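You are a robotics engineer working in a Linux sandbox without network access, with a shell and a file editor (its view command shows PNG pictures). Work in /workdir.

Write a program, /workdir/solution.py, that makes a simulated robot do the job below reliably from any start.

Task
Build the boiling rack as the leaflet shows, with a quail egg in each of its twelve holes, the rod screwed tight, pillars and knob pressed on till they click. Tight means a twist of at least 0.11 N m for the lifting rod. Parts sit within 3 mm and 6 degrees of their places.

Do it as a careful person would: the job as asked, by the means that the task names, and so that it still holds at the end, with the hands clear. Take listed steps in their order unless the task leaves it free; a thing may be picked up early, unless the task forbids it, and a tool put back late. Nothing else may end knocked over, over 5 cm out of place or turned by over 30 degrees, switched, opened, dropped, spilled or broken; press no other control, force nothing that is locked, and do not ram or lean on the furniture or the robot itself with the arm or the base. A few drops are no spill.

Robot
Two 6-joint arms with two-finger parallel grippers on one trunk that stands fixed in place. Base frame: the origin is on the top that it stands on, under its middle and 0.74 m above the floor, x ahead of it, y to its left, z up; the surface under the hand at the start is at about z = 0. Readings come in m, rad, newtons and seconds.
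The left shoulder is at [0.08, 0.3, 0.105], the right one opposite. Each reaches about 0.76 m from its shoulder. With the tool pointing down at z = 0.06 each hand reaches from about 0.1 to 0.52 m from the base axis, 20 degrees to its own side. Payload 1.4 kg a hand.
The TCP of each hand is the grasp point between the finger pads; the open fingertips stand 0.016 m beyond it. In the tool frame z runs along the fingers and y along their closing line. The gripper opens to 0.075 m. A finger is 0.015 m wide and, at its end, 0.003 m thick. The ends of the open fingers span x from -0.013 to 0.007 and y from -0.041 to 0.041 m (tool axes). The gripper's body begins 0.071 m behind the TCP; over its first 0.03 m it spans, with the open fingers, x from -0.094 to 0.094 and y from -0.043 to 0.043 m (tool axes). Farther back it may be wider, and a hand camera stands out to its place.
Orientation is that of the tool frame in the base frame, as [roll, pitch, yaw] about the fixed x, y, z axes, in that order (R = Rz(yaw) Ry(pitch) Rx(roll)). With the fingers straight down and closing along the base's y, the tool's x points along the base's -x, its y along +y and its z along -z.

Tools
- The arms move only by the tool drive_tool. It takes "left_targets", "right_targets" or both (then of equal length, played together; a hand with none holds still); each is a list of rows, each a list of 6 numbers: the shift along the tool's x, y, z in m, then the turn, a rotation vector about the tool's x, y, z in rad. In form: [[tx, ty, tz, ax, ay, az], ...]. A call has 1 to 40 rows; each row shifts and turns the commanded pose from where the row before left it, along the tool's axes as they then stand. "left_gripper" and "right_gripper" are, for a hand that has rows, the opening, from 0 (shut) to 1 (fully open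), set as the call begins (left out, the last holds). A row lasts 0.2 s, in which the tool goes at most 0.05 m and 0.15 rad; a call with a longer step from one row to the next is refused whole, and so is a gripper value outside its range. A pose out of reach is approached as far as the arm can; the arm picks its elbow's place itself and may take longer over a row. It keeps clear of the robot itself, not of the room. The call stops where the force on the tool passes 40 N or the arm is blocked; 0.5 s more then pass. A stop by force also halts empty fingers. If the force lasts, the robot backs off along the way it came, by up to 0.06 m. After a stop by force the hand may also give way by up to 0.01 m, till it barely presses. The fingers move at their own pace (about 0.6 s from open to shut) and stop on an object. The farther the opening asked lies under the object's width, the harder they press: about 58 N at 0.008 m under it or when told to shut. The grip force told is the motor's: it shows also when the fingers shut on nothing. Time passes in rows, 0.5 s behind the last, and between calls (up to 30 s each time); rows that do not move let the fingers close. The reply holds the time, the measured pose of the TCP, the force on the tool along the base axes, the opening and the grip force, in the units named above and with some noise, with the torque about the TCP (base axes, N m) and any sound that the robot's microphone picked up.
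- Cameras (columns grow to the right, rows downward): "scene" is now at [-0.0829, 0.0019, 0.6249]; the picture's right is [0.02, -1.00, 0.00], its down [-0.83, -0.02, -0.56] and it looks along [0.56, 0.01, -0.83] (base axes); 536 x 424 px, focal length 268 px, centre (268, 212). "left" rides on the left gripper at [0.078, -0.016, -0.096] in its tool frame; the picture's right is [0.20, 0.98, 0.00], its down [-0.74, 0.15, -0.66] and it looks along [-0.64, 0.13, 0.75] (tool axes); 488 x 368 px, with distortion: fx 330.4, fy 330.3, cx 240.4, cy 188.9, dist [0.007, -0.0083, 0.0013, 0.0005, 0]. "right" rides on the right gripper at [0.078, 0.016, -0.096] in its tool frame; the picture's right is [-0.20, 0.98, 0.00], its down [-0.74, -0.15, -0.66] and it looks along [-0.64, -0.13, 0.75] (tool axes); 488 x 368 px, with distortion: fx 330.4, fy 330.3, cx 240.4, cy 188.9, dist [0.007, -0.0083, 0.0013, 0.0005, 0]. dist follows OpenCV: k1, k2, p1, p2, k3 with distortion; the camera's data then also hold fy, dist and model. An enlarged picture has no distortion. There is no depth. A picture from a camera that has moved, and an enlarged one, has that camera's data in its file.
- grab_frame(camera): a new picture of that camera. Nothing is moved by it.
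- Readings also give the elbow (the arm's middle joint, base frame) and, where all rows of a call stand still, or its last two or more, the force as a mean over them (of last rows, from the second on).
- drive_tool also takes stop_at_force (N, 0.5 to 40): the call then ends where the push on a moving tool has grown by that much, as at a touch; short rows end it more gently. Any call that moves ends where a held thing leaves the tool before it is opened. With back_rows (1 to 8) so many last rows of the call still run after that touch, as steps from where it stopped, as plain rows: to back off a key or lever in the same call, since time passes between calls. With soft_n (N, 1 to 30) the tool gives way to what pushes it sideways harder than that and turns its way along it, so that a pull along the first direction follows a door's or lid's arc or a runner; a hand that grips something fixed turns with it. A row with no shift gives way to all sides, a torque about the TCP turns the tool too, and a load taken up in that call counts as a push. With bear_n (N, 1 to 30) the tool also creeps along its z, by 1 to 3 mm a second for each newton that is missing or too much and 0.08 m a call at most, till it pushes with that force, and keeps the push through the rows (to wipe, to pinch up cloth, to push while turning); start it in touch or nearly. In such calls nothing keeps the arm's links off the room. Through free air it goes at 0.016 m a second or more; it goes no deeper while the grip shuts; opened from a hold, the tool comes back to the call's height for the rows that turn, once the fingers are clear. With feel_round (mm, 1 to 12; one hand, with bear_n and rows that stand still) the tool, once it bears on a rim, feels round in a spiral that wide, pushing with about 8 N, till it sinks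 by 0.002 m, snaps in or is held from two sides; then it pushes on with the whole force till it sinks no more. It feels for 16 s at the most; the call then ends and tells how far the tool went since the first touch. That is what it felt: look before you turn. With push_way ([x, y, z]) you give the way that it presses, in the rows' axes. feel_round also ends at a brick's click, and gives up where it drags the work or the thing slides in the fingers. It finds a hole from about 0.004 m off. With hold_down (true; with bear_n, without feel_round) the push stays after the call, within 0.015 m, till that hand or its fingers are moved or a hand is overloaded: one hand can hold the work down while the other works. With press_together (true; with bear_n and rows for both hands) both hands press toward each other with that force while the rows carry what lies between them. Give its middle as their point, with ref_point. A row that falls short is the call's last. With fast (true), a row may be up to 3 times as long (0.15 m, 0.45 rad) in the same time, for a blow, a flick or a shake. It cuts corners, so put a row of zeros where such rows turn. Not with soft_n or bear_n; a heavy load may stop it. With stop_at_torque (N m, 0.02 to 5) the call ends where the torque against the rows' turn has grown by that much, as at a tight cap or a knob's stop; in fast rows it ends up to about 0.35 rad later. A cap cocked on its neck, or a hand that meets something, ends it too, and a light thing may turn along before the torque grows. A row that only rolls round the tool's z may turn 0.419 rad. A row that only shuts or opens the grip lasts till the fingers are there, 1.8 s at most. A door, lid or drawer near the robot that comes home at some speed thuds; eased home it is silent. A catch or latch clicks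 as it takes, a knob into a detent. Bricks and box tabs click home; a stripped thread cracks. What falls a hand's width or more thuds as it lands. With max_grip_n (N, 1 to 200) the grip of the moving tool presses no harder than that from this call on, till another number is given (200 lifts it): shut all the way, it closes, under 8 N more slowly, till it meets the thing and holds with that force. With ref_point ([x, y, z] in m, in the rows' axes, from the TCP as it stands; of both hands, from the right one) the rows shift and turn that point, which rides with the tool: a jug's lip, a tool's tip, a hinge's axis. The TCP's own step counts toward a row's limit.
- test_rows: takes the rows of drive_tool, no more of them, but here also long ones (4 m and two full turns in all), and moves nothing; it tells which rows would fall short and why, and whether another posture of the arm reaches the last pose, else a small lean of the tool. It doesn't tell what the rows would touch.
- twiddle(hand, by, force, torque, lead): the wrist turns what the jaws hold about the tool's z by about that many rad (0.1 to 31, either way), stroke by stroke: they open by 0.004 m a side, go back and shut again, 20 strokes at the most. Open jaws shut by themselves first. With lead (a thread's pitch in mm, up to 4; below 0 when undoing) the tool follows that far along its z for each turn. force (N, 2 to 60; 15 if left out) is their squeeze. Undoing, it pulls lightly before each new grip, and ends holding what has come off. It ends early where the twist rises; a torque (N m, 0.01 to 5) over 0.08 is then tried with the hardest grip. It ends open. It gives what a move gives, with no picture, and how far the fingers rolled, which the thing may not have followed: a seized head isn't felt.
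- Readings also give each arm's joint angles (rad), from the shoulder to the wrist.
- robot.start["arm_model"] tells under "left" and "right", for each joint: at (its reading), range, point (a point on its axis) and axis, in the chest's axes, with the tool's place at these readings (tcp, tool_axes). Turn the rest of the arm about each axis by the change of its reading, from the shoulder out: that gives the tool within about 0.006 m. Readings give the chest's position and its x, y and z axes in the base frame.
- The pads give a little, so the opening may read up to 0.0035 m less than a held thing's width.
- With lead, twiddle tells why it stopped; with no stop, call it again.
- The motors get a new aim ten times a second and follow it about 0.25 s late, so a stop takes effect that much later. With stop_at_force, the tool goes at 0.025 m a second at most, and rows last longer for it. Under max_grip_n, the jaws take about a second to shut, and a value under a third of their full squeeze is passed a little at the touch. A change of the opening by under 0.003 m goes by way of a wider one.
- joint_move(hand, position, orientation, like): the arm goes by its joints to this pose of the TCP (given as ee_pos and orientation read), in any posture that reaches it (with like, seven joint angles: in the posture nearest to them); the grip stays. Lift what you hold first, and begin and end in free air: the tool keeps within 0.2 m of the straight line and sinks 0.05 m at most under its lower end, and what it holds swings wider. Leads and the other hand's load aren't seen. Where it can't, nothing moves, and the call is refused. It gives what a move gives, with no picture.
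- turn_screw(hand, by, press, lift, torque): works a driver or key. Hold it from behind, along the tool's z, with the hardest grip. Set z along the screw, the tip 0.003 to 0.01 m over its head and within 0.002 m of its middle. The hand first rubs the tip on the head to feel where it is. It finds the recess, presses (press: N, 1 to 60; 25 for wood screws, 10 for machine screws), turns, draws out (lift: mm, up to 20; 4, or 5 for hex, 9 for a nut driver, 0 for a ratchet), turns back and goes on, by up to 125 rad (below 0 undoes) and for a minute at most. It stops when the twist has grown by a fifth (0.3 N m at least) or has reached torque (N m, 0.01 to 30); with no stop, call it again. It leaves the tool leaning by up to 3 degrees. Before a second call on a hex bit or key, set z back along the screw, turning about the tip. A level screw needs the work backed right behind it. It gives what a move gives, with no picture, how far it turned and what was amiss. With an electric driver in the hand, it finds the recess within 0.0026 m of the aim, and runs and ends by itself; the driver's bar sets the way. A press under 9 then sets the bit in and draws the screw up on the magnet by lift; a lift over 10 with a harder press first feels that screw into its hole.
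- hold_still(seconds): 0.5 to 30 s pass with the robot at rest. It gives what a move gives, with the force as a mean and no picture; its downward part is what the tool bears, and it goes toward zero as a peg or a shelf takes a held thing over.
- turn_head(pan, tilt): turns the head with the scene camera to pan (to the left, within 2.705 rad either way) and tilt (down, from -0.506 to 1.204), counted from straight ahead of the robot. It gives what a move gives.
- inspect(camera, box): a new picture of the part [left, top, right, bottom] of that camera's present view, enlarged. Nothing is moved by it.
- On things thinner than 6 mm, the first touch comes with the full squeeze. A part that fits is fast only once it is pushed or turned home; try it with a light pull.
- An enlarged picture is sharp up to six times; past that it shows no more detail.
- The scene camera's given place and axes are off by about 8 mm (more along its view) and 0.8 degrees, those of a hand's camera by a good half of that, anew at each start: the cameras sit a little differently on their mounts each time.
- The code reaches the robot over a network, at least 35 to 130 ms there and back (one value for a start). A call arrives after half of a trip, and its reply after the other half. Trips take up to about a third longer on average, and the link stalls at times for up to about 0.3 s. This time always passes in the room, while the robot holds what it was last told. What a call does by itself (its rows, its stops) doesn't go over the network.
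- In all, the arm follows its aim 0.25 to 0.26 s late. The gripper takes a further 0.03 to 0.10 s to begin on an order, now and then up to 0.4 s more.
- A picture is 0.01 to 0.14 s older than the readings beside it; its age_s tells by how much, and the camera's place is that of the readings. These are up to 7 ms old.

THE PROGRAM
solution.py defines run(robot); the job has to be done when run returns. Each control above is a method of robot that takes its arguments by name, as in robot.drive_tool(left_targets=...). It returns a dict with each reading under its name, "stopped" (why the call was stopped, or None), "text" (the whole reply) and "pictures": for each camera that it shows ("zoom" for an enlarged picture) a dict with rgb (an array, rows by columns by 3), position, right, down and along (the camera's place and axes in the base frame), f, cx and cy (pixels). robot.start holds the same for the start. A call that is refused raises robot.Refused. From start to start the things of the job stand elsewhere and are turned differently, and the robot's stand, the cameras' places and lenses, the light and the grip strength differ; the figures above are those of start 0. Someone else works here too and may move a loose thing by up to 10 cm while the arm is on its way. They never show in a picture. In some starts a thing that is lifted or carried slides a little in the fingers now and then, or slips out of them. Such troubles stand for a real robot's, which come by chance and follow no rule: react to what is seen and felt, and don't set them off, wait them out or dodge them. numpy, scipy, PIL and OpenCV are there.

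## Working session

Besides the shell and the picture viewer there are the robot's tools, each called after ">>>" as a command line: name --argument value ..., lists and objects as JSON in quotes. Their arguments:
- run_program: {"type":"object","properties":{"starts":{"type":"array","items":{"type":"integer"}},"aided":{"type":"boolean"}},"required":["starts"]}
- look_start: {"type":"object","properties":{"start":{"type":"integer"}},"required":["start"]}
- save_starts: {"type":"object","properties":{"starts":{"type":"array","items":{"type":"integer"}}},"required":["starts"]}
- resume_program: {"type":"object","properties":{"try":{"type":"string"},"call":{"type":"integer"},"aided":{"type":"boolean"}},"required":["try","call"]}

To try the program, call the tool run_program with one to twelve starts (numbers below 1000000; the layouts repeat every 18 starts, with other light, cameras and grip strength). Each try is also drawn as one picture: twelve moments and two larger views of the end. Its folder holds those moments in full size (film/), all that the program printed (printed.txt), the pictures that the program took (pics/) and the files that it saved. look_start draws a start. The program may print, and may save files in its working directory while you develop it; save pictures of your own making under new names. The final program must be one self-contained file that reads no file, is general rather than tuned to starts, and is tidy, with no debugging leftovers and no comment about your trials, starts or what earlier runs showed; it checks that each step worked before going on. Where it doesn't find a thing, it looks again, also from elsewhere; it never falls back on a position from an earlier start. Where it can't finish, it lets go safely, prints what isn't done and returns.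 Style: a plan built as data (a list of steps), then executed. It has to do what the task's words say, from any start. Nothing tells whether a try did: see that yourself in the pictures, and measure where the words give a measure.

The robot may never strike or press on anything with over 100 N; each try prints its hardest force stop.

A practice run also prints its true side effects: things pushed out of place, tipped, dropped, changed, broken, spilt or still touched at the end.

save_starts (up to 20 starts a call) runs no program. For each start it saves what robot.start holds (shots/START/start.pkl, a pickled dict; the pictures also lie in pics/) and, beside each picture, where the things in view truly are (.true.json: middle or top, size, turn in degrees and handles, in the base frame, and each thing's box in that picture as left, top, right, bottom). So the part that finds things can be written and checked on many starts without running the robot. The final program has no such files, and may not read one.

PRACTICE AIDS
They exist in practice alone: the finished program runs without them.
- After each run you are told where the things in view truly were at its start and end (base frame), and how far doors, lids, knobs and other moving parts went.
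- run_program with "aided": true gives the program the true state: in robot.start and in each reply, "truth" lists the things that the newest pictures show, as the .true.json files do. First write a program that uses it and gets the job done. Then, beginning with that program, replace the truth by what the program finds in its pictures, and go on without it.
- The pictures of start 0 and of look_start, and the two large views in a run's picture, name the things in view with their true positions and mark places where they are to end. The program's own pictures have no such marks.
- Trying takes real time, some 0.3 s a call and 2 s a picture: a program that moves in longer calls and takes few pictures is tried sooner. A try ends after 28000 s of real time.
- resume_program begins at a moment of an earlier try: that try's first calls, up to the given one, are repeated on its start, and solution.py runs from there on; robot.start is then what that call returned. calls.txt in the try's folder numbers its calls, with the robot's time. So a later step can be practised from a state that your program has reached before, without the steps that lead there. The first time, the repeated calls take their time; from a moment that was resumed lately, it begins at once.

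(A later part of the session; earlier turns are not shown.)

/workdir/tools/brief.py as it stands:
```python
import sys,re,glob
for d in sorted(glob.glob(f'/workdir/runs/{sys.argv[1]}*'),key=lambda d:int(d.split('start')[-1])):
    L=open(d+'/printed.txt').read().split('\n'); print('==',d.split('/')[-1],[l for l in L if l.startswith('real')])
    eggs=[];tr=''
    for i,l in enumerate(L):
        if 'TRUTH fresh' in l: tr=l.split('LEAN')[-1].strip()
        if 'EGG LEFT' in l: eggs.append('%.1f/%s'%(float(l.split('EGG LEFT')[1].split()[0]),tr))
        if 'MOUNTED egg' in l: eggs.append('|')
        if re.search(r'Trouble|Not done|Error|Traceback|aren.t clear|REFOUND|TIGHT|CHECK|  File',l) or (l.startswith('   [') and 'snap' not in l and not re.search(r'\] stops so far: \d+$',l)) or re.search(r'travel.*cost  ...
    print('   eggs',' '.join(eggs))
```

```bash
cd /workdir; sed -i "s/not re.search(r'\\\\\] stops so far: \\\\d+\$',l)/not re.search(r'\\\\] stops so far: \\\\d+(, the hardest at \\\\d+ N)?\$',l)/" tools/brief.py; grep -n "stops so far" tools/brief.py | cut -c1-300; python3 tools/brief.py 024 150 | grep -v "REFOUND\|practice drop" | sed -n '/start96/,$p' | head -100
```

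```text
9:        if re.search(r'Trouble|Not done|Error|Traceback|aren.t clear|REFOUND|TIGHT|CHECK|  File',l) or (l.startswith('   [') and 'snap' not in l and not re.search(r'\] stops so far: \d+(, the hardest at \d+ N)?$',l)) or re.search(r'travel.*cost ([2-9]|\d\d)',l): print('  ',re.sub(r'\s+',' ',l)[:in
== 024_start96 ['real 3361 cpu 330 calls 1101']
    [175 drive_tool] stops so far: 1, the hardest at 40 N | stopped in row 1 (right hand): the force on the tool passed its limit at 40 N (the readings a
   Trouble in the step 'lay the upper tier on the pillars': the upper tier isn't where it should be
    440: travel left option 16 cost 2.632
    488: travel left option 16 cost 3.339
    505: travel left option 16 cost 3.519
    874: TIGHT [-0.32 -0.08 0. ]
   eggs 0.8/3 | 0.8/2 | 2.2/3 | 1.0/0 | 0.7/0 | 0.9/1 | 0.3/0 | 0.5/0 | 0.4/0 | 0.7/0 | 0.8/0 | 0.9/0 |
== 024_start97 ['real 4479 cpu 1016 calls 919']
    [484 drive_tool] heard: thud
   Trouble in the step 'set the rod through the hub': a finger is caught beside the rod
   Trouble in the step 'set the rod through the hub': a finger is caught beside the rod
   Trouble in the step 'set the rod through the hub': a finger is caught beside the rod
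   Trouble in the step 'set the rod through the hub': no grip suits the rod
    [915 drive_tool] the right forearm leant on something, up to 19 N | stops so far: 1 | stopped in row 19 (right hand): the arm was blocked; the comman
   Trouble in the step 'set the rod through the hub': the right arm was stopped on its way
    [918 drive_tool] the right forearm leant on something, up to 6 N | stops so far: 1
   Not done: set the rod through the hub
   Not done: screw the rod tight
   Not done: stand six eggs in the upper tier
   Not done: press the knob onto the rod
   eggs 0.9/0 | 2.1/3 | 0.8/1 | 1.0/1 | 0.6/0 | 0.5/2 |
== 024_start99 ['real 3226 cpu 372 calls 973']
    [253 drive_tool] the right forearm leant on something, up to 5 N
    [255 drive_tool] right hand out of reach, approached as far as the arm can: row 4 (row 4: the arm would meet the robot's body; short by 0.003 m and 0
    [256 drive_tool] the right forearm leant on something, up to 4 N
    441: travel left option 16 cost 3.908
    752: TIGHT [ 0.27 -0.75 0. ]
   eggs 1.1/0 | 0.1/0 | 0.8/2 | 0.6/3 | 1.9/3 | 1.0/1 | 1.1/0 | 0.5/1 | 2.4/1 | 0.7/1 | 1.4/2 | 0.6/0 |
== 024_start102 ['real 3243 cpu 379 calls 954']
    458: travel left option 16 cost 2.738
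    721: TIGHT [-0.06 0.43 0. ]
    747: travel right option 16 cost 3.368
   eggs 2.6/3 | 0.8/1 | 1.3/3 | 2.4/3 | 1.8/2 | 1.4/2 | 0.5/0 | 0.7/0 | 0.8/1 | 1.2/1 | 0.3/1 | 0.6/1 |
== 024_start103 ['real 4706 cpu 1250 calls 866']
    [573 drive_tool] right hand out of reach, approached as far as the arm can: row 25 (row 25: the arm would meet the robot's body; short by 0.009 m and
   Trouble in the step 'set the rod through the hub': the right arm was stopped on its way
    [636 drive_tool] right hand out of reach, approached as far as the arm can: row 25 (row 25: the arm would meet the robot's body; short by 0.004 m and
   Trouble in the step 'set the rod through the hub': the right arm was stopped on its way
    [697 drive_tool] right hand out of reach, approached as far as the arm can: row 25 (row 25: the arm would meet the robot's body; short by 0.012 m and
   Trouble in the step 'set the rod through the hub': the right arm was stopped on its way
    [801 drive_tool] stops so far: 1 | stopped in row 25 (right hand): the arm was blocked (arm near the robot's body); the commanded pose is now the mea
   Trouble in the step 'set the rod through the hub': the right arm was stopped on its way
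    [862 drive_tool] right hand out of reach, approached as far as the arm can: row 25 (row 25: the arm would meet the robot's body; short by 0.005 m and
   Trouble in the step 'set the rod through the hub': the right arm was stopped on its way
   Not done: set the rod through the hub
   Not done: screw the rod tight
   Not done: stand six eggs in the upper tier
   Not done: press the knob onto the rod
   eggs 0.7/0 | 2.8/1 | 1.3/1 | 0.8/0 | 1.9/4 | 1.2/1 |
== 024_start104 ['real 4328 cpu 551 calls 1191']
    423: travel left option 16 cost 2.884
   Trouble in the step 'lay the upper tier on the pillars': the upper tier isn't where it should be
    964: TIGHT [ 0.92 -0.64 0. ]
   eggs 1.5/2 | 1.3/3 | 1.3/0 | 1.5/3 | 3.0/2 | 1.6/0 | 1.1/0 | 0.2/1 | 1.2/1 | 1.0/1 | 2.0/3 | 0.8/1 |
== 024_start107 ['real 7605 cpu 2584 calls 1728']
    407: travel left option 16 cost 6.269
    453: travel left option 16 cost 2.287
    468: travel left option 16 cost 6.074
   Trouble in the step 'set the rod through the hub': the fingers can't be centred on the rod
   Trouble in the step 'set the rod through the hub': no rod is in sight
   Trouble in the step 'set the rod through the hub': no rod is in sight
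   Trouble in the step 'set the rod through the hub': no grip suits the rod
    [1724 drive_tool] right hand out of reach, approached as far as the arm can: row 25 (row 25: the arm would meet the robot's body; short by 0.008 m an
   Trouble in the step 'set the rod through the hub': the right arm was stopped on its way
   Not done: set the rod through the hub
   Not done: screw the rod tight
   Not done: stand six eggs in the upper tier
   Not done: press the knob onto the rod
   eggs 1.5/1 | 0.5/2 | 1.0/1 | 1.2/0 | 2.7/3 | 1.3/1 |
```

```bash
cd /workdir; cat src/10_geometry.py src/20_shapes.py src/40_arm.py
```

```text
"""Builds the quail egg boiling rack: pillars, six eggs, upper tier, rod, six eggs, knob.

The hole pattern of the rack's plates serves as a gauge. It levels the head camera, calibrates both
arms, and tells where a hand is while it sets a part in. Lengths are in metres, poses are 4x4 matrices.
"""
from collections import namedtuple
from functools import cached_property

import cv2
import numpy as np
from numpy.linalg import inv, norm
from scipy.ndimage import median_filter
from scipy.optimize import least_squares, linear_sum_assignment
from scipy.spatial import cKDTree
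from scipy.spatial.transform import Rotation

MM = 0.001
DEG = np.pi / 180
UP = np.array([0.0, 0.0, 1.0])


class Trouble(Exception):
    """A step did not work this time."""


# ---------------------------------------------------------------- geometry

def rot(vector):
    return cv2.Rodrigues(np.array(vector, float))[0]


def rotvec(matrix):
    return Rotation.from_matrix(matrix).as_rotvec()


def pose(shift=(0, 0, 0), turn=(0, 0, 0)):
    T = np.eye(4)
    T[:3, :3], T[:3, 3] = rot(turn), shift
    return T


def apply(T, points):
    return np.asarray(points) @ T[:3, :3].T + T[:3, 3]


def moved(T, shift=(0, 0, 0), turn=(0, 0, 0)):
    """T shifted, and turned about its own origin, along the outer frame's axes."""
    out = T.copy()
    out[:3, :3] = rot(turn) @ T[:3, :3]
    out[:3, 3] += shift
    return out


def turned_about(point, angle):
    """A turn round the upright through point."""
    return pose(point, UP * angle) @ pose(-point)


def between(A, B):
    """The shift and turn that take pose A to pose B."""
    return np.r_[B[:3, 3] - A[:3, 3], rotvec(B[:3, :3] @ A[:3, :3].T)]


def unit(v):
    return v / np.maximum(norm(v, axis=-1, keepdims=True), 1e-12)


def ring(radius, angles, z=0.0):
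    return np.stack(np.broadcast_arrays(radius * np.cos(angles), radius * np.sin(angles), z), -1)


def around(count):
    return np.arange(count) * 2 * np.pi / count


def heading(v):
    return np.arctan2(v[1], v[0])


def wrapped(angle):
    return (angle + np.pi) % (2 * np.pi) - np.pi


def tilt(T):
    return np.arccos(np.clip(T[2, 2], -1, 1))


def along(origin, axis):
    """A pose at origin whose z points along axis."""
    swing = np.cross(UP, axis) + [1e-9, 0, 0]
    return pose(origin, unit(swing) * np.arctan2(norm(swing), axis[2]))


def levelled(T, z):
    return pose([T[0, 3], T[1, 3], z], UP * heading(T[:, 0]))


# ---------------------------------------------------------------- the shapes of the parts

class Turned:
    """A solid of revolution about z, given as (radius, height) corners in mm from the foot up."""

    def __init__(self, name, profile):
        self.name = name
        self.r, self.z = np.array(profile, float).T * MM
        self.height, self.radius = self.z[-1], self.r.max()

    def radius_at(self, z):
        return np.interp(z, self.z + np.arange(len(self.z)) * 1e-9, self.r)

    def contains(self, points, margin=0.0):
        z = points[..., 2]
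        return ((z > self.z[0] - margin) & (z < self.height + margin)
                & (np.hypot(points[..., 0], points[..., 1]) < self.radius_at(z) + margin))

    def edges(self, eye, step):
        """Points on the outline and on the creases as seen from eye, and the edges' directions there."""
        points, ways = [], []
        for r0, z0, r1, z1 in zip(self.r, self.z, self.r[1:], self.z[1:]):
            if z1 - z0 < 1e-6:
                continue
            cosine = (r0 + (r1 - r0) / (z1 - z0) * (eye[2] - z0)) / max(np.hypot(*eye[:2]), 1e-9)
            count = int((z1 - z0) / step)
            for side in (-1, 1) if abs(cosine) < 1 and count else ():
                angle = heading(eye) + side * np.arccos(cosine)
                low, high = ring(r0, angle, z0), ring(r1, angle, z1)
                points.append(low + np.outer((np.arange(count) + 0.5) / count, high - low))
                ways.append(np.tile(unit(high - low), (count, 1)))
        for r, z in zip(self.r, self.z):
            angles = around(int(2 * np.pi * r / step) + 1)
            points.append(ring(r, angles, z))
            ways.append(ring(1, angles + np.pi / 2))
        points, ways = np.vstack(points), np.vstack(ways)
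        seen = ~self.contains(sight_lines(points, eye, 0.7 * MM, 60), -0.1 * MM).any(1)
        return points[seen], ways[seen]

    @cached_property
    def cloud(self):
        levels = np.linspace(self.z[0], self.height, int((self.height - self.z[0]) / (6 * MM)) + 2)
        return np.vstack([ring(self.radius_at(z), around(10), z) for z in levels])


class Egg(Turned):
    """An egg on its pointed end: an ellipsoid that tapers toward the foot."""

    def __init__(self, name, radius, height, taper):
        up = np.sin(np.linspace(-np.pi / 2, np.pi / 2, 121))
        super().__init__(name, np.c_[radius * np.sqrt(1 - up ** 2) * (1 + taper * up), height / 2 * (1 + up)])
        self.facing = np.arctan2(-np.gradient(self.r), np.gradient(self.z))

    def surface(self, normals):
        r, z = (np.interp(np.arcsin(normals[:, 2]), self.facing, values) for values in (self.r, self.z))
        return ring(r, heading(normals.T), z)

    def edges(self, eye, step):
        sight = eye - UP * self.height / 2
        outward = apply(along([0, 0, 0], unit(sight)), ring(1, around(int(2 * np.pi * self.radius / step))))
        return self.surface(unit(outward + sight * self.radius / (sight @ sight))), np.cross(unit(sight), outward)


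class Plate:
    """A perforated disc of the rack, with its origin in the middle of its upper face."""
    radius, thickness, height = 78 * MM, 3 * MM, 0.0

    def __init__(self, name, more_holes, bosses):
        self.name, self.bosses = name, bosses
        six = around(6)
        drains = np.vstack([ring(26 * MM, six + 30 * DEG), ring(69 * MM, six - 9 * DEG), ring(69 * MM, six + 9 * DEG)])
        self.holes = [(p, 10.5 * MM) for p in EGG_HOLES] + [(p, 2.75 * MM) for p in drains] + more_holes

    def contains(self, points, margin=0.0):
        z = points[..., 2]
        inside = (z < 0) & (z > -self.thickness - margin) & (norm(points[..., :2], axis=-1) < self.radius + margin)
        for place, boss in self.bosses:
            inside |= boss.contains(points - place, margin)
        return inside

    def edges(self, eye, step):
        """Points on the rims of the holes and of the disc; seen from above, the metal lies right of each way."""
        points, ways = [], []
        for centre, radius in self.holes + [(np.zeros(3), -self.radius)]:
            angles = around(120 if radius < 0 else max(10, int(2 * np.pi * radius / max(step, 2 * MM))))
            points.append(centre + ring(radius, angles))
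            ways.append(ring(1, angles + np.pi / 2))
        points, ways = np.vstack(points), np.vstack(ways)
        seen = ~self.contains(sight_lines(points, eye, 2 * MM, 25), 0.5 * MM).any(1)
        return points[seen], ways[seen]

    @cached_property
    def cloud(self):
        disc = [ring(r, around(int(r / (1.3 * MM))), z) for r in np.linspace(13 * MM, self.radius, 6)
                for z in (0, -self.thickness)]
        return np.vstack(disc + [place + boss.cloud for place, boss in self.bosses])


def sight_lines(points, eye, step, count):
    """For each point, count samples on its way toward the eye."""
    return points[:, None] + unit(eye - points)[:, None] * (np.arange(1, count + 1) * step)[:, None]


def hand_distance(points, width, side):
    """Roughly how far points in the tool frame are from the fingers, the gripper's body and its camera."""
    x, y, z = np.moveaxis(points, -1, 0) / MM
    levels = [-70, -55, -40, -20, -5, 16]
    back = np.interp(z, levels, [-97, -97, -58, -38, -25, -4])
    inner = np.interp(z, levels, [5, 4.5, 3.5, 2.3, 1.2, 0]) + width / MM / 2
    outer = np.interp(z, levels, [30, 30, 24, 15, 9, 3]) + width / MM / 2

    def outside(*gaps):
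        gaps = np.array(gaps)
        return norm(np.maximum(gaps, 0), axis=0) + np.minimum(gaps.max(0), 0)

    finger = outside(np.maximum(x - 6.5, 0.7 * (back - x)), np.maximum(inner - abs(y), abs(y) - outer),
                     abs(z + 27) - 43)
    body = outside(abs(x + 44) - 52, abs(y) - 45, abs(z + 80) - 15)
    wrist = outside(np.hypot(x + 44, y) - 40, abs(z + 150) - 55)
    bar = outside(abs(x - 30) - 55, abs(y + 10 * side) - 16, abs(z + 122) - 18)
    camera = norm([x - 87, y + 18 * side, z + 107], axis=0) - 23
    return np.min([finger, body, wrist, bar, camera], 0) * MM


POSTS = np.array([[60, y, z, 62] for y in (-300, 300) for z in (60, 100)]  # balls round the robot's fixed parts
                 + [[10 - 0.3 * z, 0, z, 50 if z < 70 else 25] for z in range(20, 300, 40)]) * MM
EGG_HOLES = ring(48 * MM, around(6))
PEG_PLACES = ring(68 * MM, around(3) + 90 * DEG)
PEG = Turned("peg", [(3, 0), (3, 9), (2, 10)])
STUD = Turned("stud", [(3, 0), (3, 15), (2, 16)])
HUB = Turned("hub", [(12, 0), (12, 16.7)])
BASE = Plate("base", [], [(place, PEG) for place in PEG_PLACES] + [(np.zeros(3), STUD)])
TIER = Plate("upper tier", [(place, 3.9 * MM) for place in PEG_PLACES], [(np.zeros(3), HUB)])
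PILLAR = Turned("pillar", [(7, 0), (7, 11), (7, 46), (3, 46), (3, 55), (2, 56)])
ROD = Turned("rod", [(6.5, 0), (6.5, 19), (6.5, 66), (12, 66), (12, 82), (5, 82), (5, 115), (3, 115), (3, 124), (2, 125)])
KNOB = Turned("knob", [(11, 0), (11, 14), (16, 14), (16, 23), (12, 26)])
EGG = Egg("egg", 13.24, 33.6, 0.135)
CUP = Turned("cup", [(19, -6), (15, 8)])  # of the egg holder, from its egg's foot

BASE_TOP = 15 * MM  # heights over the table
BOARD_TOP = 8 * MM
EGG_IN_CUP = 5.7 * MM

EGG_SEATS = EGG_HOLES - UP * 8 * MM  # places of a part's origin on the part that holds it
TIER_SEAT = UP * 49 * MM
KNOB_SEAT = UP * 115 * MM
EGG_PLACES = np.vstack([EGG_SEATS, EGG_SEATS + TIER_SEAT])
THREAD, PITCH, TIGHT = 5.5 * MM, 1 * MM, 0.11


# ---------------------------------------------------------------- the arms

JOINTS = [0, 1, 3, 4, 5, 6]
PARKED = np.array([-0.2, -0.45, 1.6, 1.4, 1.57, 0.0])
LOOKOUTS = [PARKED + [swing, 0, 0, -0.5, 0, 0] for swing in (0.6, 1.2)]
FRICTION = np.array([3, 8, 7, 4, 6, 4]) * 1e-3  # how far each joint stays short of its aim
SHIVER = np.array([ring(r, 2.1 * k, 1.2 * r * (-1) ** k) for k, r in enumerate(np.linspace(3 * MM, 0.6 * MM, 7))])
FULL_OPENING = 75 * MM
WRIST = np.array([-44, 0, -165]) * MM
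HAND_CORNERS = np.array([[x, side * y, z] for side in (-1, 1) for x, y, z in [
    (6, 25, 16), (-38, 35, -20), (-97, 45, -55), (-90, 45, -95), (8, 45, -65), (-80, 25, -170), (45, 25, -105),
    (100, 35, -92), (110, 30, -115)]]) * MM
FINGERTIP = np.array([6.0, 0.0, 15.5]) * MM  # the corner that the hand's camera sees


def tool_pose(point, yaw, lean, pinch=(0, 0, 0)):
    """The tool with its camera facing along yaw, its fingers leaning that way, and pinch (tool frame) at point."""
    return pose(point, UP * yaw) @ pose(turn=[0, np.pi - lean, 0]) @ pose(-np.asarray(pinch, float))


class Arm:
    """One arm: its kinematics with the errors found by calibration, its camera and its moves."""

    def __init__(self, robot, name):
        self.robot, self.name, self.side = robot, name, 1 if name == "left" else -1
        model, chest = robot.start["arm_model"][name], np.array(robot.start["chest position"])
        self.home, self.limits = np.array(model["at"])[JOINTS], np.array(model["range"])[JOINTS]
        self.limits[2, 0] = 0.55  # a straighter elbow doesn't hold steady
        self.points, self.axes = np.array(model["point"])[JOINTS] + chest, unit(np.array(model["axis"])[JOINTS])
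        self.home_tool = pose(model["tcp"] + chest, rotvec(np.transpose(model["tool_axes"])))
        self.offsets, self.sag, self.shift, self.tip = np.zeros(6), np.zeros(6), np.zeros(3), np.zeros(3)
        self.reply, self.aim, self.opening = robot.start, self.home.copy(), FULL_OPENING
        self.mount = inv(self.told_pose()) @ self.lens().told
        self.load, self.clicked, self.darts, self.calibrated = None, False, 0, False

    def read(self, what):
        return np.array(self.reply[f"{self.name}_{what}"])

    @property
    def joints(self):
        return self.read("joint angles")[JOINTS]

    @property
    def width(self):
        return float(self.read("width"))

    def told_pose(self):
        return pose(self.read("ee_pos"), Rotation.from_euler("xyz", self.read("orientation")).as_rotvec())

    def chain(self, q):
        """The tool's pose and the Jacobian of an arm without errors."""
        R, t, axes, points = np.eye(3), np.zeros(3), np.empty((6, 3)), np.empty((6, 3))
        for i, (axis, point) in enumerate(zip(self.axes, self.points)):
            axes[i], points[i] = R @ axis, R @ point + t
            R = R @ rot(axis * (q[i] - self.home[i]))
            t = points[i] - R @ point
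        T = np.eye(4)
        T[:3, :3], T[:3, 3] = R, t
        T = T @ self.home_tool
        return T, np.vstack([np.cross(axes, T[:3, 3] - points).T, axes.T])

    def bend(self, q):
        """How far the hand's weight bends each joint."""
        T, J = self.chain(q)
        return -self.sag * (J[2] + np.cross(J[3:].T, T[:3, :3] @ [-0.04, 0, -0.11])[:, 2])

    def pose_at(self, q):
        q = q + self.offsets
        T = self.chain(q + self.bend(q))[0]
        return moved(T, self.shift + T[:3, :3] @ self.tip)

    @property
    def T(self):
        return self.pose_at(self.joints)

    def jacobian(self, point):
        """How the joints shift and turn this point of the tool frame."""
        T, J = self.chain(self.joints + self.offsets)
        J[:3] += np.cross(J[3:].T, T[:3, :3] @ point).T
        return J

    def bearings(self, T):
        """Roughly how far the arm has to swing, and the hand to roll, for the tool pose T."""
        swing = heading(apply(T, WRIST) - self.points[0])
        return swing, wrapped(heading(T[:, 1]) - np.pi / 2 - swing)

    def solve(self, goal, margin=0.05):
        """The joint readings that put the tool at goal, or None if it is out of reach."""
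        goal = moved(goal, -self.shift - goal[:3, :3] @ self.tip)
        swing, roll = self.bearings(goal)
        q = np.array([swing * self.axes[0, 2], 0.4, 1.5, 1.0, np.pi / 2, roll * np.sign(self.axes[5, 2])])
        for _ in range(16):
            T, J = self.chain(q)
            error = between(T, goal)
            if norm(error) < 2e-5:
                q = q - self.offsets - self.bend(q)
                return q if self.leeway(q) > margin else None
            step = J.T @ np.linalg.solve(J @ J.T + 1e-6 * np.eye(6), error)
            q = q + step * min(1, 0.6 / abs(step).max())
        return None

    def leeway(self, q):
        """The angle left before a joint meets its end."""
        both = np.array([q, q + self.offsets])
        return min((both - self.limits[:, 0]).min(), (self.limits[:, 1] - both).min())

    def leaning(self, T, angle):
        """T with the fingers leaning farther outward by this angle."""
        return moved(T, turn=unit(np.cross(T[:3, 3] - self.points[0], UP)) * angle)

    def solve_leaning(self, goal):
        """Like solve, but the tool may lean outward as far as it takes."""
        options = (self.solve(self.leaning(goal, lean * DEG), 0.02) for lean in range(0, 50, 4))
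        return next((q for q in options if q is not None), None)

    def reach(self, point):
        return norm((point - self.points[0])[:2])

    def cloud(self):
        """Points on the hand and the arm."""
        bones = np.linspace([apply(self.T, WRIST), self.points[1]], self.read("elbow"), 6).reshape(-1, 3)
        return np.vstack([apply(self.T, HAND_CORNERS)] + [bones + 0.045 * way for way in [*np.eye(3), *-np.eye(3)]])

    def cover(self):
        """A test for points that lie in the hand."""
        into_tool, width = inv(self.T), self.width

        def inside(points):
            local = apply(into_tool, points)
            near = (norm(local, axis=-1) < 0.25) & (local[..., 0] < 0.01) & (local[..., 2] < 0.02)
            near[near] = hand_distance(local[near], width, self.side) < 1 * MM
            return near
        return inside

    def drive(self, path, stride=0.045, opening=None, **options):
        """Moves through these joint aims, with at least one row for each. Tells whether it got through."""
        rows, aim = [], self.aim
        for q in path:
            count = 1
            while True:
                poses = [self.chain(step)[0] for step in np.linspace(aim, q, count + 1)]
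                steps = np.array([between(np.eye(4), inv(a) @ b) for a, b in zip(poses, poses[1:])])
                excess = max(norm(steps[:, :3], axis=1).max() / stride, norm(steps[:, 3:], axis=1).max() / 0.145)
                if excess <= 1:
                    break
                count = max(count + 1, int(count * excess))
            rows, aim = rows + steps.tolist(), np.array(q, float)
        if opening is not None:
            self.opening = float(np.clip(opening, 0, FULL_OPENING))
            options[f"{self.name}_gripper"] = self.opening / FULL_OPENING
        for first in range(0, len(rows), 40):
            self.reply = self.robot.drive_tool(**{f"{self.name}_targets": rows[first:first + 40]}, **options)
            self.clicked |= any(sound in str(self.reply.get("heard")) for sound in ("snap", "click"))
            if self.reply["stopped"] or "out of reach" in self.reply["text"]:
                self.aim = self.joints
                return False
        self.aim = aim
        return True

    def relax(self):
        """Ends all pushing."""
        self.drive([self.joints])

    def rest(self, rows=1, **options):
        self.drive([self.aim] * rows, **options)

    def line(self, goal, start=None):
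        """Joint aims along the straight line to goal."""
        start = self.pose_at(self.aim) if start is None else start
        change = between(start, goal)
        count = int(max(norm(change[:3]) / 0.015, norm(change[3:]) / 0.14)) + 1
        path = [self.solve(moved(start, *np.split(change * part, 2)), 0.005) for part in np.arange(1, count + 1) / count]
        if any(q is None for q in path):
            raise Trouble(f"the {self.name} hand can't reach along its way")
        return path

    @property
    def slop(self):
        """How far the aim must lie under the tool before it sinks."""
        return abs(self.chain(self.joints)[1][2]) @ FRICTION

    @property
    def lag(self):
        """How far the aim lies under the tool."""
        return (self.T - self.pose_at(self.aim))[2, 3]

    def glide(self, goal, stride=0.012, **options):
        """Goes straight to goal, aiming as much beyond it as the joints will trail. What is left over is learnt."""
        path = self.line(goal, self.T)
        if self.drive(path + FRICTION * np.tanh((path[-1] - self.joints) / (2 * FRICTION)), stride, **options):
            self.aim += 0.6 * np.clip(self.joints - path[-1], -1.5 * FRICTION, 1.5 * FRICTION)

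    def step(self, shift, detours=(), **options):
        """Shifts the aim, by way of these offsets from its new place."""
        goal = moved(self.pose_at(self.aim), shift)
        return self.drive([self.line(moved(goal, d), goal)[-1] for d in [*detours, np.zeros(3)]], 0.012, **options)

    def nudge(self, shift):
        """A fine shift. To break the joints' friction, the aim darts past its place or circles in on it."""
        self.darts = 0 if norm(shift[:2]) > 1.6 * MM or self.darts > 2 else self.darts + 1
        if self.darts:
            self.step(0.7 * shift, [2 * MM * unit(shift)])
        else:
            goal = moved(self.T, shift)
            self.drive([self.line(moved(goal, d), goal)[-1] for d in [*SHIVER, np.zeros(3)]])
            self.aim += 0.6 * (self.joints - self.aim)  # the robot's own aim drifts; here it shows

    def lens(self, T=None):
        """A view that tells how the hand's camera projects from the pose T."""
        return View(self.name, self.robot.start["pictures"][self.name], T)

    def look(self, point=None, radius=0.0):
        """A picture from the hand's camera; with a point, an enlarged one of its surroundings."""
        if point is None:
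            return grab(self.robot, self.name, self.T @ self.mount)
        return enlarge(self.robot, self.lens(self.T @ self.mount), point, radius)

    def calibrate(self, sightings, pictures):
        """Fits the arm's errors to (joint readings, true camera pose) pairs. Returns the misfit of each."""
        self.mount = moved(self.mount, FINGERTIP - [0, 0.75 * MM * self.side, 0] - self.fingertips(pictures))
        mount = self.mount
        spread = np.r_[[0.05] * 6, [1e-4, 0.03, 0.05, 0.08, 0.08, 1e-4], [0.015] * 3, [0.01] * 3, [0.002] * 3]
        usual = np.r_[np.zeros(9), 0.1, 0.1, np.zeros(10)]
        play = np.array([2.2, 0.9, 0.9, 1.0, 1.6, 1.3]) * 1e-3
        whiten = []
        for q, _ in sightings:
            J = self.chain(q)[1] * play
            whiten.append(inv(np.linalg.cholesky(J @ J.T + np.diag(np.repeat([0.4 * MM, 0.08 * DEG], 3) ** 2))))

        def misfit(scaled):
            self.offsets, self.sag, self.shift, turn, self.tip = np.split(usual + scaled * spread, [6, 12, 15, 18])
            self.mount = pose(FINGERTIP, turn) @ pose(-FINGERTIP) @ mount
            return np.array([W @ between(self.pose_at(q), camera @ inv(self.mount))
                             for W, (q, camera) in zip(whiten, sightings)])

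        best = least_squares(lambda x: np.r_[misfit(x).ravel(), x], np.zeros(21), loss="soft_l1", f_scale=2.5).x
        return norm(misfit(best), axis=1)

    def fingertips(self, views):
        """Where the open fingers' tips show in the tool frame. The median of the views blurs all else away."""
        view = self.lens(self.mount)
        image = np.percentile([v.smooth[..., 0] for v in views], 60, axis=0).astype(np.float32)
        spread = np.outer([-1, 1], [0, FULL_OPENING / 2 + 1 * MM, 0])
        tips = []
        for expected in view.project(FINGERTIP + spread):
            pixels = expected + grid(55, 0.25, (1, 0), (0, 1))
            patch = sample(image, pixels)
            dark = patch < (np.percentile(patch, 1) + np.percentile(patch, 55)) / 2
            _, labels = cv2.connectedComponents(dark.astype(np.uint8))
            finger = pixels[labels == np.bincount(labels[-1][dark[-1]]).argmax()]
            outward = unit(np.diff(view.project(FINGERTIP + spread), axis=0)[0])[::-1] * [1, -1]
            extent = finger @ outward
            end = finger[extent > extent.max() - 2.5].mean(0)
            tips.append(end + outward * (extent.max() - end @ outward))
        return least_squares(lambda tip: (view.project(tip + spread) - tips).ravel(), FINGERTIP).x
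```

```bash
cd /workdir; cat src/50_room.py src/60_moves.py
```

```text
# ---------------------------------------------------------------- the things on the table

class Thing:
    """A part at the pose T. Once it has a carrier (a plate or an arm), it moves with that."""

    def __init__(self, shape, T):
        self.shape, self.carrier, self.local, self.speckles, self.taken_from = shape, None, T, None, T

    @property
    def T(self):
        return self.carrier.T @ self.local if self.carrier else self.local

    @T.setter
    def T(self, T):
        self.local = inv(self.carrier.T) @ T if self.carrier else T

    def attach(self, carrier):
        T, self.carrier = self.T, carrier
        self.T = T

    @property
    def fallen(self):
        return bool(tilt(self.T) > 1)

    @property
    def in_cup(self):
        return self.shape is EGG and not self.carrier and not self.fallen

    @property
    def middle(self):
        return apply(self.T, UP * self.shape.height / 2)

    def cloud(self):
        return apply(self.T, self.shape.cloud)

    def cover(self, margin=0.5 * MM):
        into_thing, middle = inv(self.T), self.middle
        extent = norm(self.cloud() - middle, axis=1).max() + margin

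        def inside(points):
            near = abs(points[..., 0] - middle[0]) < extent
            near[near] = self.shape.contains(apply(into_thing, points[near]), margin)
            return near
        return inside


def find_plates(robot, wide):
    """The base and the upper tier as the head camera sees them, by their shapes."""
    found = {}
    for guess in plate_guesses(wide, pose([0.35, 0, 0.01]), 0.55, count=4):
        view = enlarge(robot, wide, guess[:3, 3], 0.09)
        guess = plate_guesses(view, guess, 0.02, (0.96, 1, 1.04))[0]
        fit = Fit([view], BASE, guess, slack(0.03, 0.03, 0.05, 0.1), reach=4 * MM)
        fit = Fit([view], BASE, fit.T, slack(0.03, 0.03, 0.05, 0.1))
        if fit.share < 0.6:
            continue
        dbg("plate", fit.share, Fit([view], HUB, fit.T, slack(0.3 * MM)).agreement())
        turns = [fit.T, fit.T @ pose(turn=UP * 60 * DEG)]
        if Fit([view], HUB, fit.T, slack(0.3 * MM)).agreement() > 0.33:
            fits = [Fit([view], TIER, T, slack(0.03, 0.03, 0.05, 0.1)) for T in turns]
            found.setdefault(TIER, max(fits, key=lambda f: f.count).T)
        else:
            pegs = [sum(Outline(view, PEG, T @ pose(place)).score(T @ pose(place), np.zeros((1, 3))).mean()
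                        for place in PEG_PLACES) for T in turns]
            found.setdefault(BASE, turns[np.argmax(pegs)])
        if len(found) == 2:
            break
    return found


def spot(view, shape, lie, least):
    """(score, pose) wherever the view shows the outline of the shape, in the pose lie but for a level shift."""
    middle = apply(lie, UP * shape.height / 2)
    pad, (width, height) = view.size[1] // 2, view.size
    maps = np.pad(view.edge_maps, ((0, 0), (pad, pad), (pad, pad)))
    score = np.zeros((height, width), np.float32)
    for rows in np.array_split(np.arange(height), height // 60):
        for columns in np.array_split(np.arange(width), width // 60):
            centre = np.array([columns.mean(), rows.mean()])
            T = moved(lie, view.on_level(centre, middle[2]) - middle)
            if norm(T[:3, 3] - view.eye) > 1.2:
                continue
            outline = Outline(view, shape, T, spacing=2)
            offsets = np.round(outline.pixels(T) - centre).astype(int).clip(-pad, pad) + pad + [columns[0], rows[0]]
            total = sum(maps[d, y:y + len(rows), x:x + len(columns)] for d, (x, y) in zip(outline.directions(T), offsets))
            score[rows[0]:rows[-1] + 1, columns[0]:columns[-1] + 1] = total / max(len(offsets), 20)
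    peaks = np.argwhere((score > least) & (score == cv2.dilate(score, np.ones((11, 11)))))
    return [(score[y, x], moved(lie, view.on_level([x, y], middle[2]) - middle)) for y, x in peaks]


def looks_like(view, shape, T):
    """Whether the colours on and around a thing at T suit this shape."""
    level = (0.6 if shape is EGG else 0.75) * shape.height
    body = np.vstack([ring(part * shape.radius, around(12), level) for part in (0.3, 0.55, 0.75)])
    red, green, blue = np.percentile(sample(view.smooth, view.project(apply(T, body))), 68, axis=0)
    if shape is EGG:
        cup = np.median(sample(view.smooth[..., 1], view.project(apply(T, ring(18 * MM, around(24))))))
        cream = 0.75 * red < green and blue < (view.wood_blueness + 0.38) * red and red > 70
        return green > 230 or cream and (green > 1.15 * cup or tilt(T) > 1)
    on_wood = sample(view.wood, view.project(ring(shape.radius + 9 * MM, around(24)) + T[:3, 3])).mean() > 0.3
    if shape is KNOB:
        return on_wood and green < (0.65 if red > 240 else 0.5) * red
    table = np.percentile(sample(view.smooth[..., 0], view.project(ring(0.035, around(24)) + T[:3, 3])), 60)
    return on_wood and green > 0.55 * red and red > 0.5 * table and (tilt(T) < 1 or stands_out(view, shape, T))


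def stands_out(view, shape, T):
    """Whether a thing at T fills a patch that has wood all round it. Upright metal doesn't: it mirrors the wood."""
    outside = np.ones(view.wood.shape, np.uint8)
    cv2.fillConvexPoly(outside, cv2.convexHull(view.project(apply(T, shape.cloud)).round().astype(np.int32)), 0)
    distance = cv2.distanceTransform(outside, cv2.DIST_L2, 3) / view.scale(T[:3, 3])
    patch, border = view.wood[distance == 0], view.wood[(distance > 0) & (distance < 8 * MM)]
    return patch.size > 0 and border.mean() - patch.mean() > (0.62 if shape is PILLAR else 0.35)


def tipped(shape, bearing, angle):
    """The pose of a part on the table that is tipped by this angle toward this bearing."""
    T = pose(turn=UP * bearing) @ pose(turn=[0, angle, 0])
    return moved(T, -UP * apply(T, shape.cloud)[:, 2].min())


def lying(shape, bearing):
    return tipped(shape, bearing, {KNOB: 70.4, ROD: 85.2}.get(shape, 90) * DEG)


class Room:
    """What is known of the table: the parts, and the places where something else may stand."""
    BEARINGS = np.arange(-100, 101) * DEG
    WANTED = {EGG: 12, KNOB: 1, ROD: 1, PILLAR: 3}

    def __init__(self, robot):
        self.robot = robot
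        self.arms = [Arm(robot, "left"), Arm(robot, "right")]
        self.things, self.cups, self.grips_tried, self.base, self.tier = [], [], [], None, None
        self.wide, self.horizon, self.wood, self.bare, self.explained, self.clutter = None, None, 0, False, False, None

    def look(self, point, radius):
        return enlarge(self.robot, self.wide, point, radius)

    def all_of(self, shape):
        return [thing for thing in self.things if thing.shape is shape]

    def loose(self, shape):
        return [thing for thing in self.all_of(shape) if not thing.carrier]

    def mounted(self):
        return [thing for thing in self.things if thing.carrier and thing.carrier is self.base]

    def vacant(self, seat):
        return all(norm((thing.local - seat)[:3, 3]) > 0.012 for thing in self.mounted())

    @property
    def top_plate(self):
        return self.tier if self.tier in self.mounted() else self.base

    def missing(self):
        return [shape for shape, count in self.WANTED.items() if len(self.all_of(shape)) < count]

    def near(self, point, radius, but=()):
        return [t for t in self.things if t not in but and norm((t.middle - point)[:2]) < radius + t.shape.radius]

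    def on_plate(self, point, but=()):
        return any(isinstance(thing.shape, Plate) for thing in self.near(point, 5 * MM, but))

    def covers(self, point, but=()):
        """Tests for all that may hide something at this point."""
        cups = [cup for cup in self.cups if norm((cup.middle - point)[:2]) < 0.075]
        return [thing.cover() for thing in self.near(point, 0.13, but) + cups] + [arm.cover() for arm in self.arms]

    def level(self):
        """Finds both plates, and sets the head camera's pose right by the level base. Tells whether it could."""
        wide = grab(self.robot, "scene", self.wide and self.wide.T)
        plates = find_plates(self.robot, wide)
        if len(plates) < 2:
            return False
        correction = np.eye(4) if self.wide else levelled(plates[BASE], BASE_TOP) @ inv(plates[BASE])
        self.wide, wide.T = wide, correction @ wide.T
        self.base = Thing(BASE, levelled(correction @ plates[BASE], BASE_TOP))
        self.tier = Thing(TIER, levelled(correction @ plates[TIER], Plate.thickness))
        self.things = [self.base, self.tier]
        return True

    def fit_plate(self, view, plate):
        covers = self.covers(plate.middle, but=[plate])
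        guess = Fit([view], plate.shape, plate.T, slack(0.01, 0.3 * MM, 0.003, 0.05), covers, 5 * MM).T
        give = slack(0.01, 0, 0, 0.05) if plate is self.base else slack(0.01, 2 * MM, 0.01, 0.05)
        return Fit([view], plate.shape, guess, give, covers, 1.5 * MM)

    def see_plate(self, plate):
        """The exact pose of a plate, by the head camera."""
        fit = self.fit_plate(self.look(plate.middle, 0.085), plate)
        dbg("head sees", plate.shape.name, fit.share, fit.count, between(plate.T, fit.T) * [1e3, 1e3, 1e3, 57.3, 57.3, 57.3])
        if fit.share < 0.35 or fit.count < (25 if plate is self.base else 60):
            raise Trouble(f"the head camera doesn't find the {plate.shape.name}")
        return fit.T

    def refind(self, plate, span):
        """Looks for a plate that may have been shifted and turned, with all that is fitted to it. Tells if found."""
        body, found = plate.carrier or plate, []
        before, offset = body.T, inv(plate.T) @ body.T
        guesses = [plate.T] + plate_guesses(self.look(plate.middle, span + 0.08), plate.T, span, count=2)
        for guess in [guess for guess in guesses if not self.on_plate(guess[:3, 3], but=[plate, body])]:
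            view = self.look(guess[:3, 3], 0.09)
            for turn in wrapped(around(6)):
                body.T = guess @ pose(turn=UP * turn) @ offset
                fit = self.fit_plate(view, plate)
                body.T = fit.T @ offset
                marks = [Thing(boss, plate.T @ pose(place)) for place, boss in plate.shape.bosses]
                marks += [thing for thing in self.things if thing.carrier is body and thing is not plate]
                signs = sum(Fit([view], mark.shape, mark.T, slack(0.3 * MM), reach=MM).agreement() for mark in marks)
                found += [(fit.count / 100 + signs - 0.15 * abs(turn), body.T)] * (fit.share > 0.55)
        body.T = levelled(distinct(found, 1)[0], before[2, 3]) if found else before
        dbg("REFOUND", plate.shape.name, between(before, body.T) * [1e3, 1e3, 1e3, 57.3, 57.3, 57.3])
        return bool(found)

    def refresh(self):
        """Finds the rack and the loose parts anew, for any of them may have been moved."""
        self.things = [thing for thing in self.things if thing.carrier or isinstance(thing.shape, Plate)]
        for plate in [self.top_plate] + self.loose(TIER):
            if not any(self.refind(plate, span) for span in (0.12, 0.3)):
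                raise Trouble(f"the head camera doesn't find the {plate.shape.name}")
        self.survey()

    def survey(self):
        self.map_table()
        self.search(self.wide)
        self.map_clutter()

    def map_table(self):
        """Notes how far the wood of the table is seen to reach."""
        self.wide = wide = grab(self.robot, "scene", self.wide.T)
        _, labels, stats, _ = cv2.connectedComponentsWithStats(
            cv2.morphologyEx(wide.wood, cv2.MORPH_OPEN, np.ones((5, 5))).astype(np.uint8))
        self.wood = np.maximum(self.wood, labels == 1 + np.argmax(stats[1:, cv2.CC_STAT_AREA])).astype(np.float32)
        spans = np.arange(0.1, 1.2, 0.004)
        rays = wide.eye * [1, 1, 0] + ring(spans, self.BEARINGS[:, None])
        self.horizon = median_filter(((sample(self.wood, wide.project(rays)) > 0.5) * spans).max(1), 5)

    def beyond(self, points):
        """How far points lie past the end of the bare table, where a leaflet or a wall begins."""
        offset = np.moveaxis(points - self.wide.eye, -1, 0)
        return np.hypot(*offset[:2]) - np.interp(heading(offset), self.BEARINGS, self.horizon)

    def map_clutter(self):
        """Marks, with a margin, where the head camera sees neither the table top nor parts in their holders."""
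        ground, (red, green, _) = self.wide.ground(), np.moveaxis(self.wide.smooth + 2, -1, 0)
        pale = green / red > 0.94 * np.median((green / red)[self.wood > 0.5])
        lit = green > 0.6 * cv2.medianBlur(self.wide.rgb, 31)[..., 1]
        self.bare = (self.wide.wood > 0.5) & pale & lit
        self.explained |= self.bare
        for thing in filter(lambda thing: not thing.carrier, self.things):
            holder = 0.21 if thing.shape is ROD else max(thing.shape.radius + 0.02, 0.075)
            self.explained |= norm(ground - thing.T[:3, 3], axis=-1) < holder
        unknown = ~self.explained & (self.beyond(ground) < -0.01) & (ground[..., 0] > 0.14)
        unknown = cv2.morphologyEx(unknown.astype(np.uint8), cv2.MORPH_OPEN, np.ones((3, 3)))
        angle = cv2.distanceTransform(1 - unknown, cv2.DIST_L2, 3) / self.wide.focal[0]
        self.clutter = np.clip((0.045 - angle) / 0.025, 0, 1).astype(np.float32)

    def risk(self, points):
        """A measure for how far these points stray among things that were not measured."""
        low = np.clip((0.17 - points[:, 2]) / 0.04, 0, 1)
        past = np.maximum(self.beyond(points) + 0.015 - 0.1 * points[:, 2], 0)
        return past.max() / 0.01 + 3 * (low * sample(self.clutter, self.wide.project(points))).max()

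    def tiles(self, view):
        """Enlarged pictures that together show what the view has of the table within the arms' reach."""
        ground = view.ground()
        size = view.size * min(view.focal[0] / view.eye[2] / 1500, 0.6)
        reach = np.min([norm(ground - arm.points[0], axis=-1) for arm in self.arms], 0)
        todo = (view.wood > 0.5) & (self.beyond(ground) < 0) & (reach < 0.66) & (ground[..., 0] > 0.03)
        corners = np.vstack([np.argwhere(todo)[:, ::-1], view.size // 2])
        low, high = np.clip([corners.min(0) - [0, 0.2 * size[1]], corners.max(0) - size], 0, view.size - size)
        xs, ys = (np.linspace(a, b, int(abs(b - a) / (0.8 * s)) + 2).astype(int) for a, b, s in zip(low, high, size))
        return [zoom(self.robot, view, np.array([x, y]), size) for x in xs for y in ys
                if todo[y:y + int(size[1]), x:x + int(size[0])].mean() > 0.04]

    def search(self, view):
        """Looks the view over for the parts that aren't known yet: standing ones first, then fallen ones."""
        tiles = self.tiles(view) if self.missing() else []
        for shape in self.missing():
            self.confirm(view, tiles, shape, [pose(UP * {EGG: EGG_IN_CUP, ROD: BOARD_TOP}.get(shape, 0))])
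        if ROD in self.missing():
            self.confirm(view, tiles, ROD, [pose(UP * BOARD_TOP, turn) for angle in (5, 10)
                                            for turn in ring(angle * DEG, around(angle + 2))])
        tiles = [tile.reduced(0.7) for tile in tiles]
        for shape in self.missing():
            bearings = around({PILLAR: 36, ROD: 72}.get(shape, 18))
            self.confirm(view, tiles, shape, [lying(shape, bearing) for bearing in bearings])

    def confirm(self, wide, tiles, shape, lies):
        """Takes a closer look at each place where the shape seems to lie so, and notes those where it does."""
        least = {EGG: 0.3, KNOB: 0.25}.get(shape, 0.2 if tilt(lies[0]) < 1 else 0.16)
        seen = [(score, T) for view in tiles for lie in lies for score, T in spot(view, shape, lie, least)
                if self.beyond(T[:3, 3]) < 0.012 and looks_like(view, shape, T)]
        fresh = [T for T in distinct(seen, 0.015) if self.unclaimed(Thing(shape, T))]
        wanted, found = self.WANTED[shape] - len(self.all_of(shape)), []
        for T in fresh[:wanted + 8 + len(lies) // 2]:
            thing = Thing(shape, T)
            view = enlarge(self.robot, wide, thing.middle, 0.7 * shape.height)
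            covers = self.covers(thing.middle) + [Thing(CUP, T).cover()] * thing.in_cup
            give = slack(5 * MM, 0, 0.05 * (shape is ROD), 0.17 * thing.fallen)
            fit = max((locate(view, shape, turned_about(thing.middle, turn) @ T, 5 * MM, give, covers)
                       for turn in around(1 + thing.fallen)), key=lambda fit: fit.merit)
            dbg("candidate", shape.name, tilt(fit.T) / DEG, heading(fit.T[:, 2]) / DEG, fit.T[:3, 3] * 1000, "score", max(s for s, U in seen if U is T), "share", fit.share, fit.count, "agree", fit.agreement(), "across", fit.merit_across() if fit.count else 0)
            merit, count = (1.05, 20) if shape is EGG else (0.95, 45)
            if fit.merit > merit and fit.count > count and fit.merit_across() > 0.74:
                found.append((fit.merit, fit.T))
            if len(distinct([pair for pair in found if pair[0] > 1.15], 0.02)) >= wanted:
                break
        for T in distinct(found, 0.01):
            if shape in self.missing() and self.unclaimed(Thing(shape, T)):
                self.things.append(Thing(shape, T))
                if self.things[-1].in_cup:
                    self.cups = [cup for cup in self.cups if norm((cup.T - T)[:3, 3]) > 0.02] + [Thing(CUP, T)]

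    def unclaimed(self, thing):
        """Whether neither a known thing nor one of the robot's posts is at this one's place."""
        middle, radius = thing.middle, thing.shape.radius
        return not (norm((POSTS[:, :3] - middle)[:, :2], axis=1).min() < 0.065 or self.on_plate(middle)
                    or any(other.cover(radius / 2)(middle[None])[0] for other in self.near(middle, 0.9 * radius)))

    def bare_spots(self):
        """Places on the table with nothing near them."""
        spots = grid(0.5, 0.025).reshape(-1, 3) + [0.65, 0, 0]
        around_each = self.wide.project(spots[:, None] + np.vstack([ring(r, around(12)) for r in (0.015, 0.03, 0.045)]))
        bare = (sample(self.bare - self.clutter, around_each).min(1) > 0.5) & self.wide.shows(around_each).all(1)
        return spots[bare & (cKDTree(self.obstacles()[:, :2]).query(spots[:, :2])[0] > 0.055)]

    def obstacles(self, but=()):
        """Points on all that is known to stand on the table."""
        return np.vstack([thing.cloud() for thing in self.things + self.cups if thing not in but])


# ---------------------------------------------------------------- getting about

def clearance(arm, T, width, cloud):
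    """How near the hand at T and its wrist's motor come to the cloud's points, the table or the robot's posts."""
    near, wrist = cloud[norm(cloud - T[:3, 3], axis=1) < 0.24], apply(T, WRIST)
    motor = wrist + 0.05 * unit(np.cross(np.cross(wrist - arm.points[0], UP), T[:3, 2]))
    gaps = hand_distance(apply(inv(T), np.vstack([POSTS[:, :3], near])), width, arm.side)
    gaps[:len(POSTS)] -= POSTS[:, 3]
    heights = apply(T, HAND_CORNERS[HAND_CORNERS[:, 2] < 0])[:, 2]
    return np.r_[gaps, heights, norm(near - motor, axis=1) - 0.042, motor[2] - 0.042].min()


def travel(room, arm, q, opening=None):
    """Takes the arm to these joint readings by the shortest way that clears everything."""
    cloud = np.vstack([room.obstacles(but=[arm.load])] + [other.cloud() for other in room.arms if other is not arm])
    tree = cKDTree(cloud)
    carried = apply(arm.load.local, arm.load.shape.cloud) if arm.load else np.zeros((1, 3))
    width = max(arm.width, opening or 0)

    def trouble_at(joints):
        T = arm.pose_at(joints)
        outline = apply(T, np.vstack([HAND_CORNERS, carried[::15]]))
        gap = min(clearance(arm, T, width, cloud), tree.query(apply(T, carried))[0].min(), outline[:, 2].min() - 0.017)
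        return gap, room.risk(outline), T[:3, 3]

    def via(joints, height, reach):
        T = arm.pose_at(joints)
        inward = (arm.points[0] - T[:3, 3]) * [1, 1, 0] * max(1 - reach / arm.reach(T[:3, 3]), 0)
        return arm.solve_leaning(moved(T, inward + UP * max(height - T[2, 3], 0)))

    ends, options = [trouble_at(arm.aim), trouble_at(q)], []
    for height, reach in [(0, 1)] + [(h, r) for h in (0.1, 0.14, 0.18, 0.22, 0.27) for r in (1, 0.4, 0.32)]:
        path = [via(arm.aim, height, 1), via(arm.aim, height, reach), via(q, height, reach), via(q, height, 1)]
        path = [arm.aim] + [p for p in path if p is not None] + [q]
        path = [a for a, b in zip(path, path[1:]) if abs(a - b).max() > 0.01] + [q]
        tight, astray = 0.0, 0.0
        for a, b in zip(path, path[1:]):
            for joints in np.linspace(a, b, int(abs(a - b).max() / 0.06) + 2)[1:]:
                gap, risk, at = trouble_at(joints)
                wanted = min(0.025, *(end_gap + 0.15 * norm((at - end_at)[:2]) for end_gap, _, end_at in ends))
                allowed = max(0.0, *(end_risk - 20 * norm((at - end_at)[:2]) for _, end_risk, end_at in ends))
                tight, astray = max(tight, (wanted - gap) / 0.003), astray + 0.35 * max(risk - allowed, 0)
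        options.append((tight + astray, path))
        if tight + astray < 0.7:
            break
    cost, path = min(options, key=lambda option: option[0])
    dbg("travel", arm.name, "option", len(options), "cost", cost) if cost > 0.7 else None
    if not arm.drive(path[1:] or path, opening=opening):
        raise Trouble(f"the {arm.name} arm was stopped on its way")


def park(room, arm):
    if abs(arm.aim - PARKED).max() > 0.05:
        travel(room, arm, PARKED)


def sight_plate(room, arm, plate, view, rough=False):
    """Sets the pose of the hand camera's view right by the plate's holes. Tells whether it could."""
    fit = locate_plate(view, plate.shape, plate.T, 0.07 if rough else 8 * MM, room.covers(plate.middle, but=[plate]))
    dbg("sight", plate.shape.name, "share", fit.share, fit.count, between(plate.T, fit.T) * [1e3, 1e3, 1e3, 57.3, 57.3, 57.3]) if rough or fit.share < 0.8 else None
    if fit.share < 0.55 or fit.count < 40:
        return False
    view.T = plate.T @ inv(fit.T) @ view.T
    return True


def viewpoints(room, arm, count):
    """Postures, as unlike each other as may be, in which the hand's camera sees a plate from a safe height."""
    cloud, chance, found = room.obstacles(), np.random.default_rng(0), []
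    for plate in [room.base, room.base, room.tier] * 250:
        yaw = heading(plate.middle - arm.points[0]) + chance.uniform(-1.6, 1.6)
        T = tool_pose([0, 0, 0], yaw, chance.uniform(-0.1, 0.6)) @ pose(turn=[chance.uniform(-0.3, 0.3), 0, 0])
        ahead = np.array([chance.uniform(-0.2, 0.2), chance.uniform(-0.25, -0.15), 1]) * chance.uniform(0.2, 0.3)
        T = moved(T, plate.middle - apply(T @ arm.mount, ahead))
        if T[2, 3] > 0.085 and room.risk(apply(T, HAND_CORNERS)) < 0.3 and clearance(arm, T, FULL_OPENING, cloud) > 0.05:
            q = arm.solve(T, 0.1)
            found += [] if q is None else [(q, plate)]
    chosen = found[:1]
    while len(chosen) < min(count, len(found)):
        chosen.append(max(found, key=lambda f: min(norm((f[0] - c[0]) * [2, 2, 1.5, 1, 2, 0.6]) for c in chosen)))
    dbg("viewpoints", arm.name, len(found))
    return sorted(chosen, key=lambda c: c[0][5])


def calibrate(room, arm):
    """Finds the arm's errors from where its camera truly is, by the plates, in several postures."""
    sightings, views = [], []
    for q, plate in viewpoints(room, arm, 10):
        travel(room, arm, q, FULL_OPENING)
        arm.rest()
        views.append(arm.look())
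        if sight_plate(room, arm, plate, views[-1], rough=True):
            sightings.append((arm.joints, views[-1].T))
    park(room, arm)
    for plate in (room.base, room.tier):
        if norm(between(plate.T, room.see_plate(plate)) * [1, 1, 0, 0, 0, 0.1]) > 2 * MM:
            raise Trouble(f"the {plate.shape.name} has been moved")
    while len(sightings) >= 6:
        misfit = arm.calibrate(sightings, views)
        dbg("calibrated", arm.name, "misfit", misfit, "off", arm.offsets / DEG, "sag", arm.sag, "shift", arm.shift / MM, "mount", arm.mount[:3, 3] / MM)
        arm.calibrated = misfit.max() < 8
        if arm.calibrated:
            return
        del sightings[np.argmax(misfit)]
    raise Trouble(f"the {arm.name} hand's camera doesn't find the plates")


def look_elsewhere(room):
    """While parts are missing: swings an arm over the table, which bares what it hid and lends its camera."""
    for arm in room.arms[::-1]:
        for posture in LOOKOUTS:
            if room.missing():
                travel(room, arm, posture)
                arm.rest()
                room.survey()
            if room.missing() and arm.calibrated:
                room.search(arm.look())
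        park(room, arm)
```

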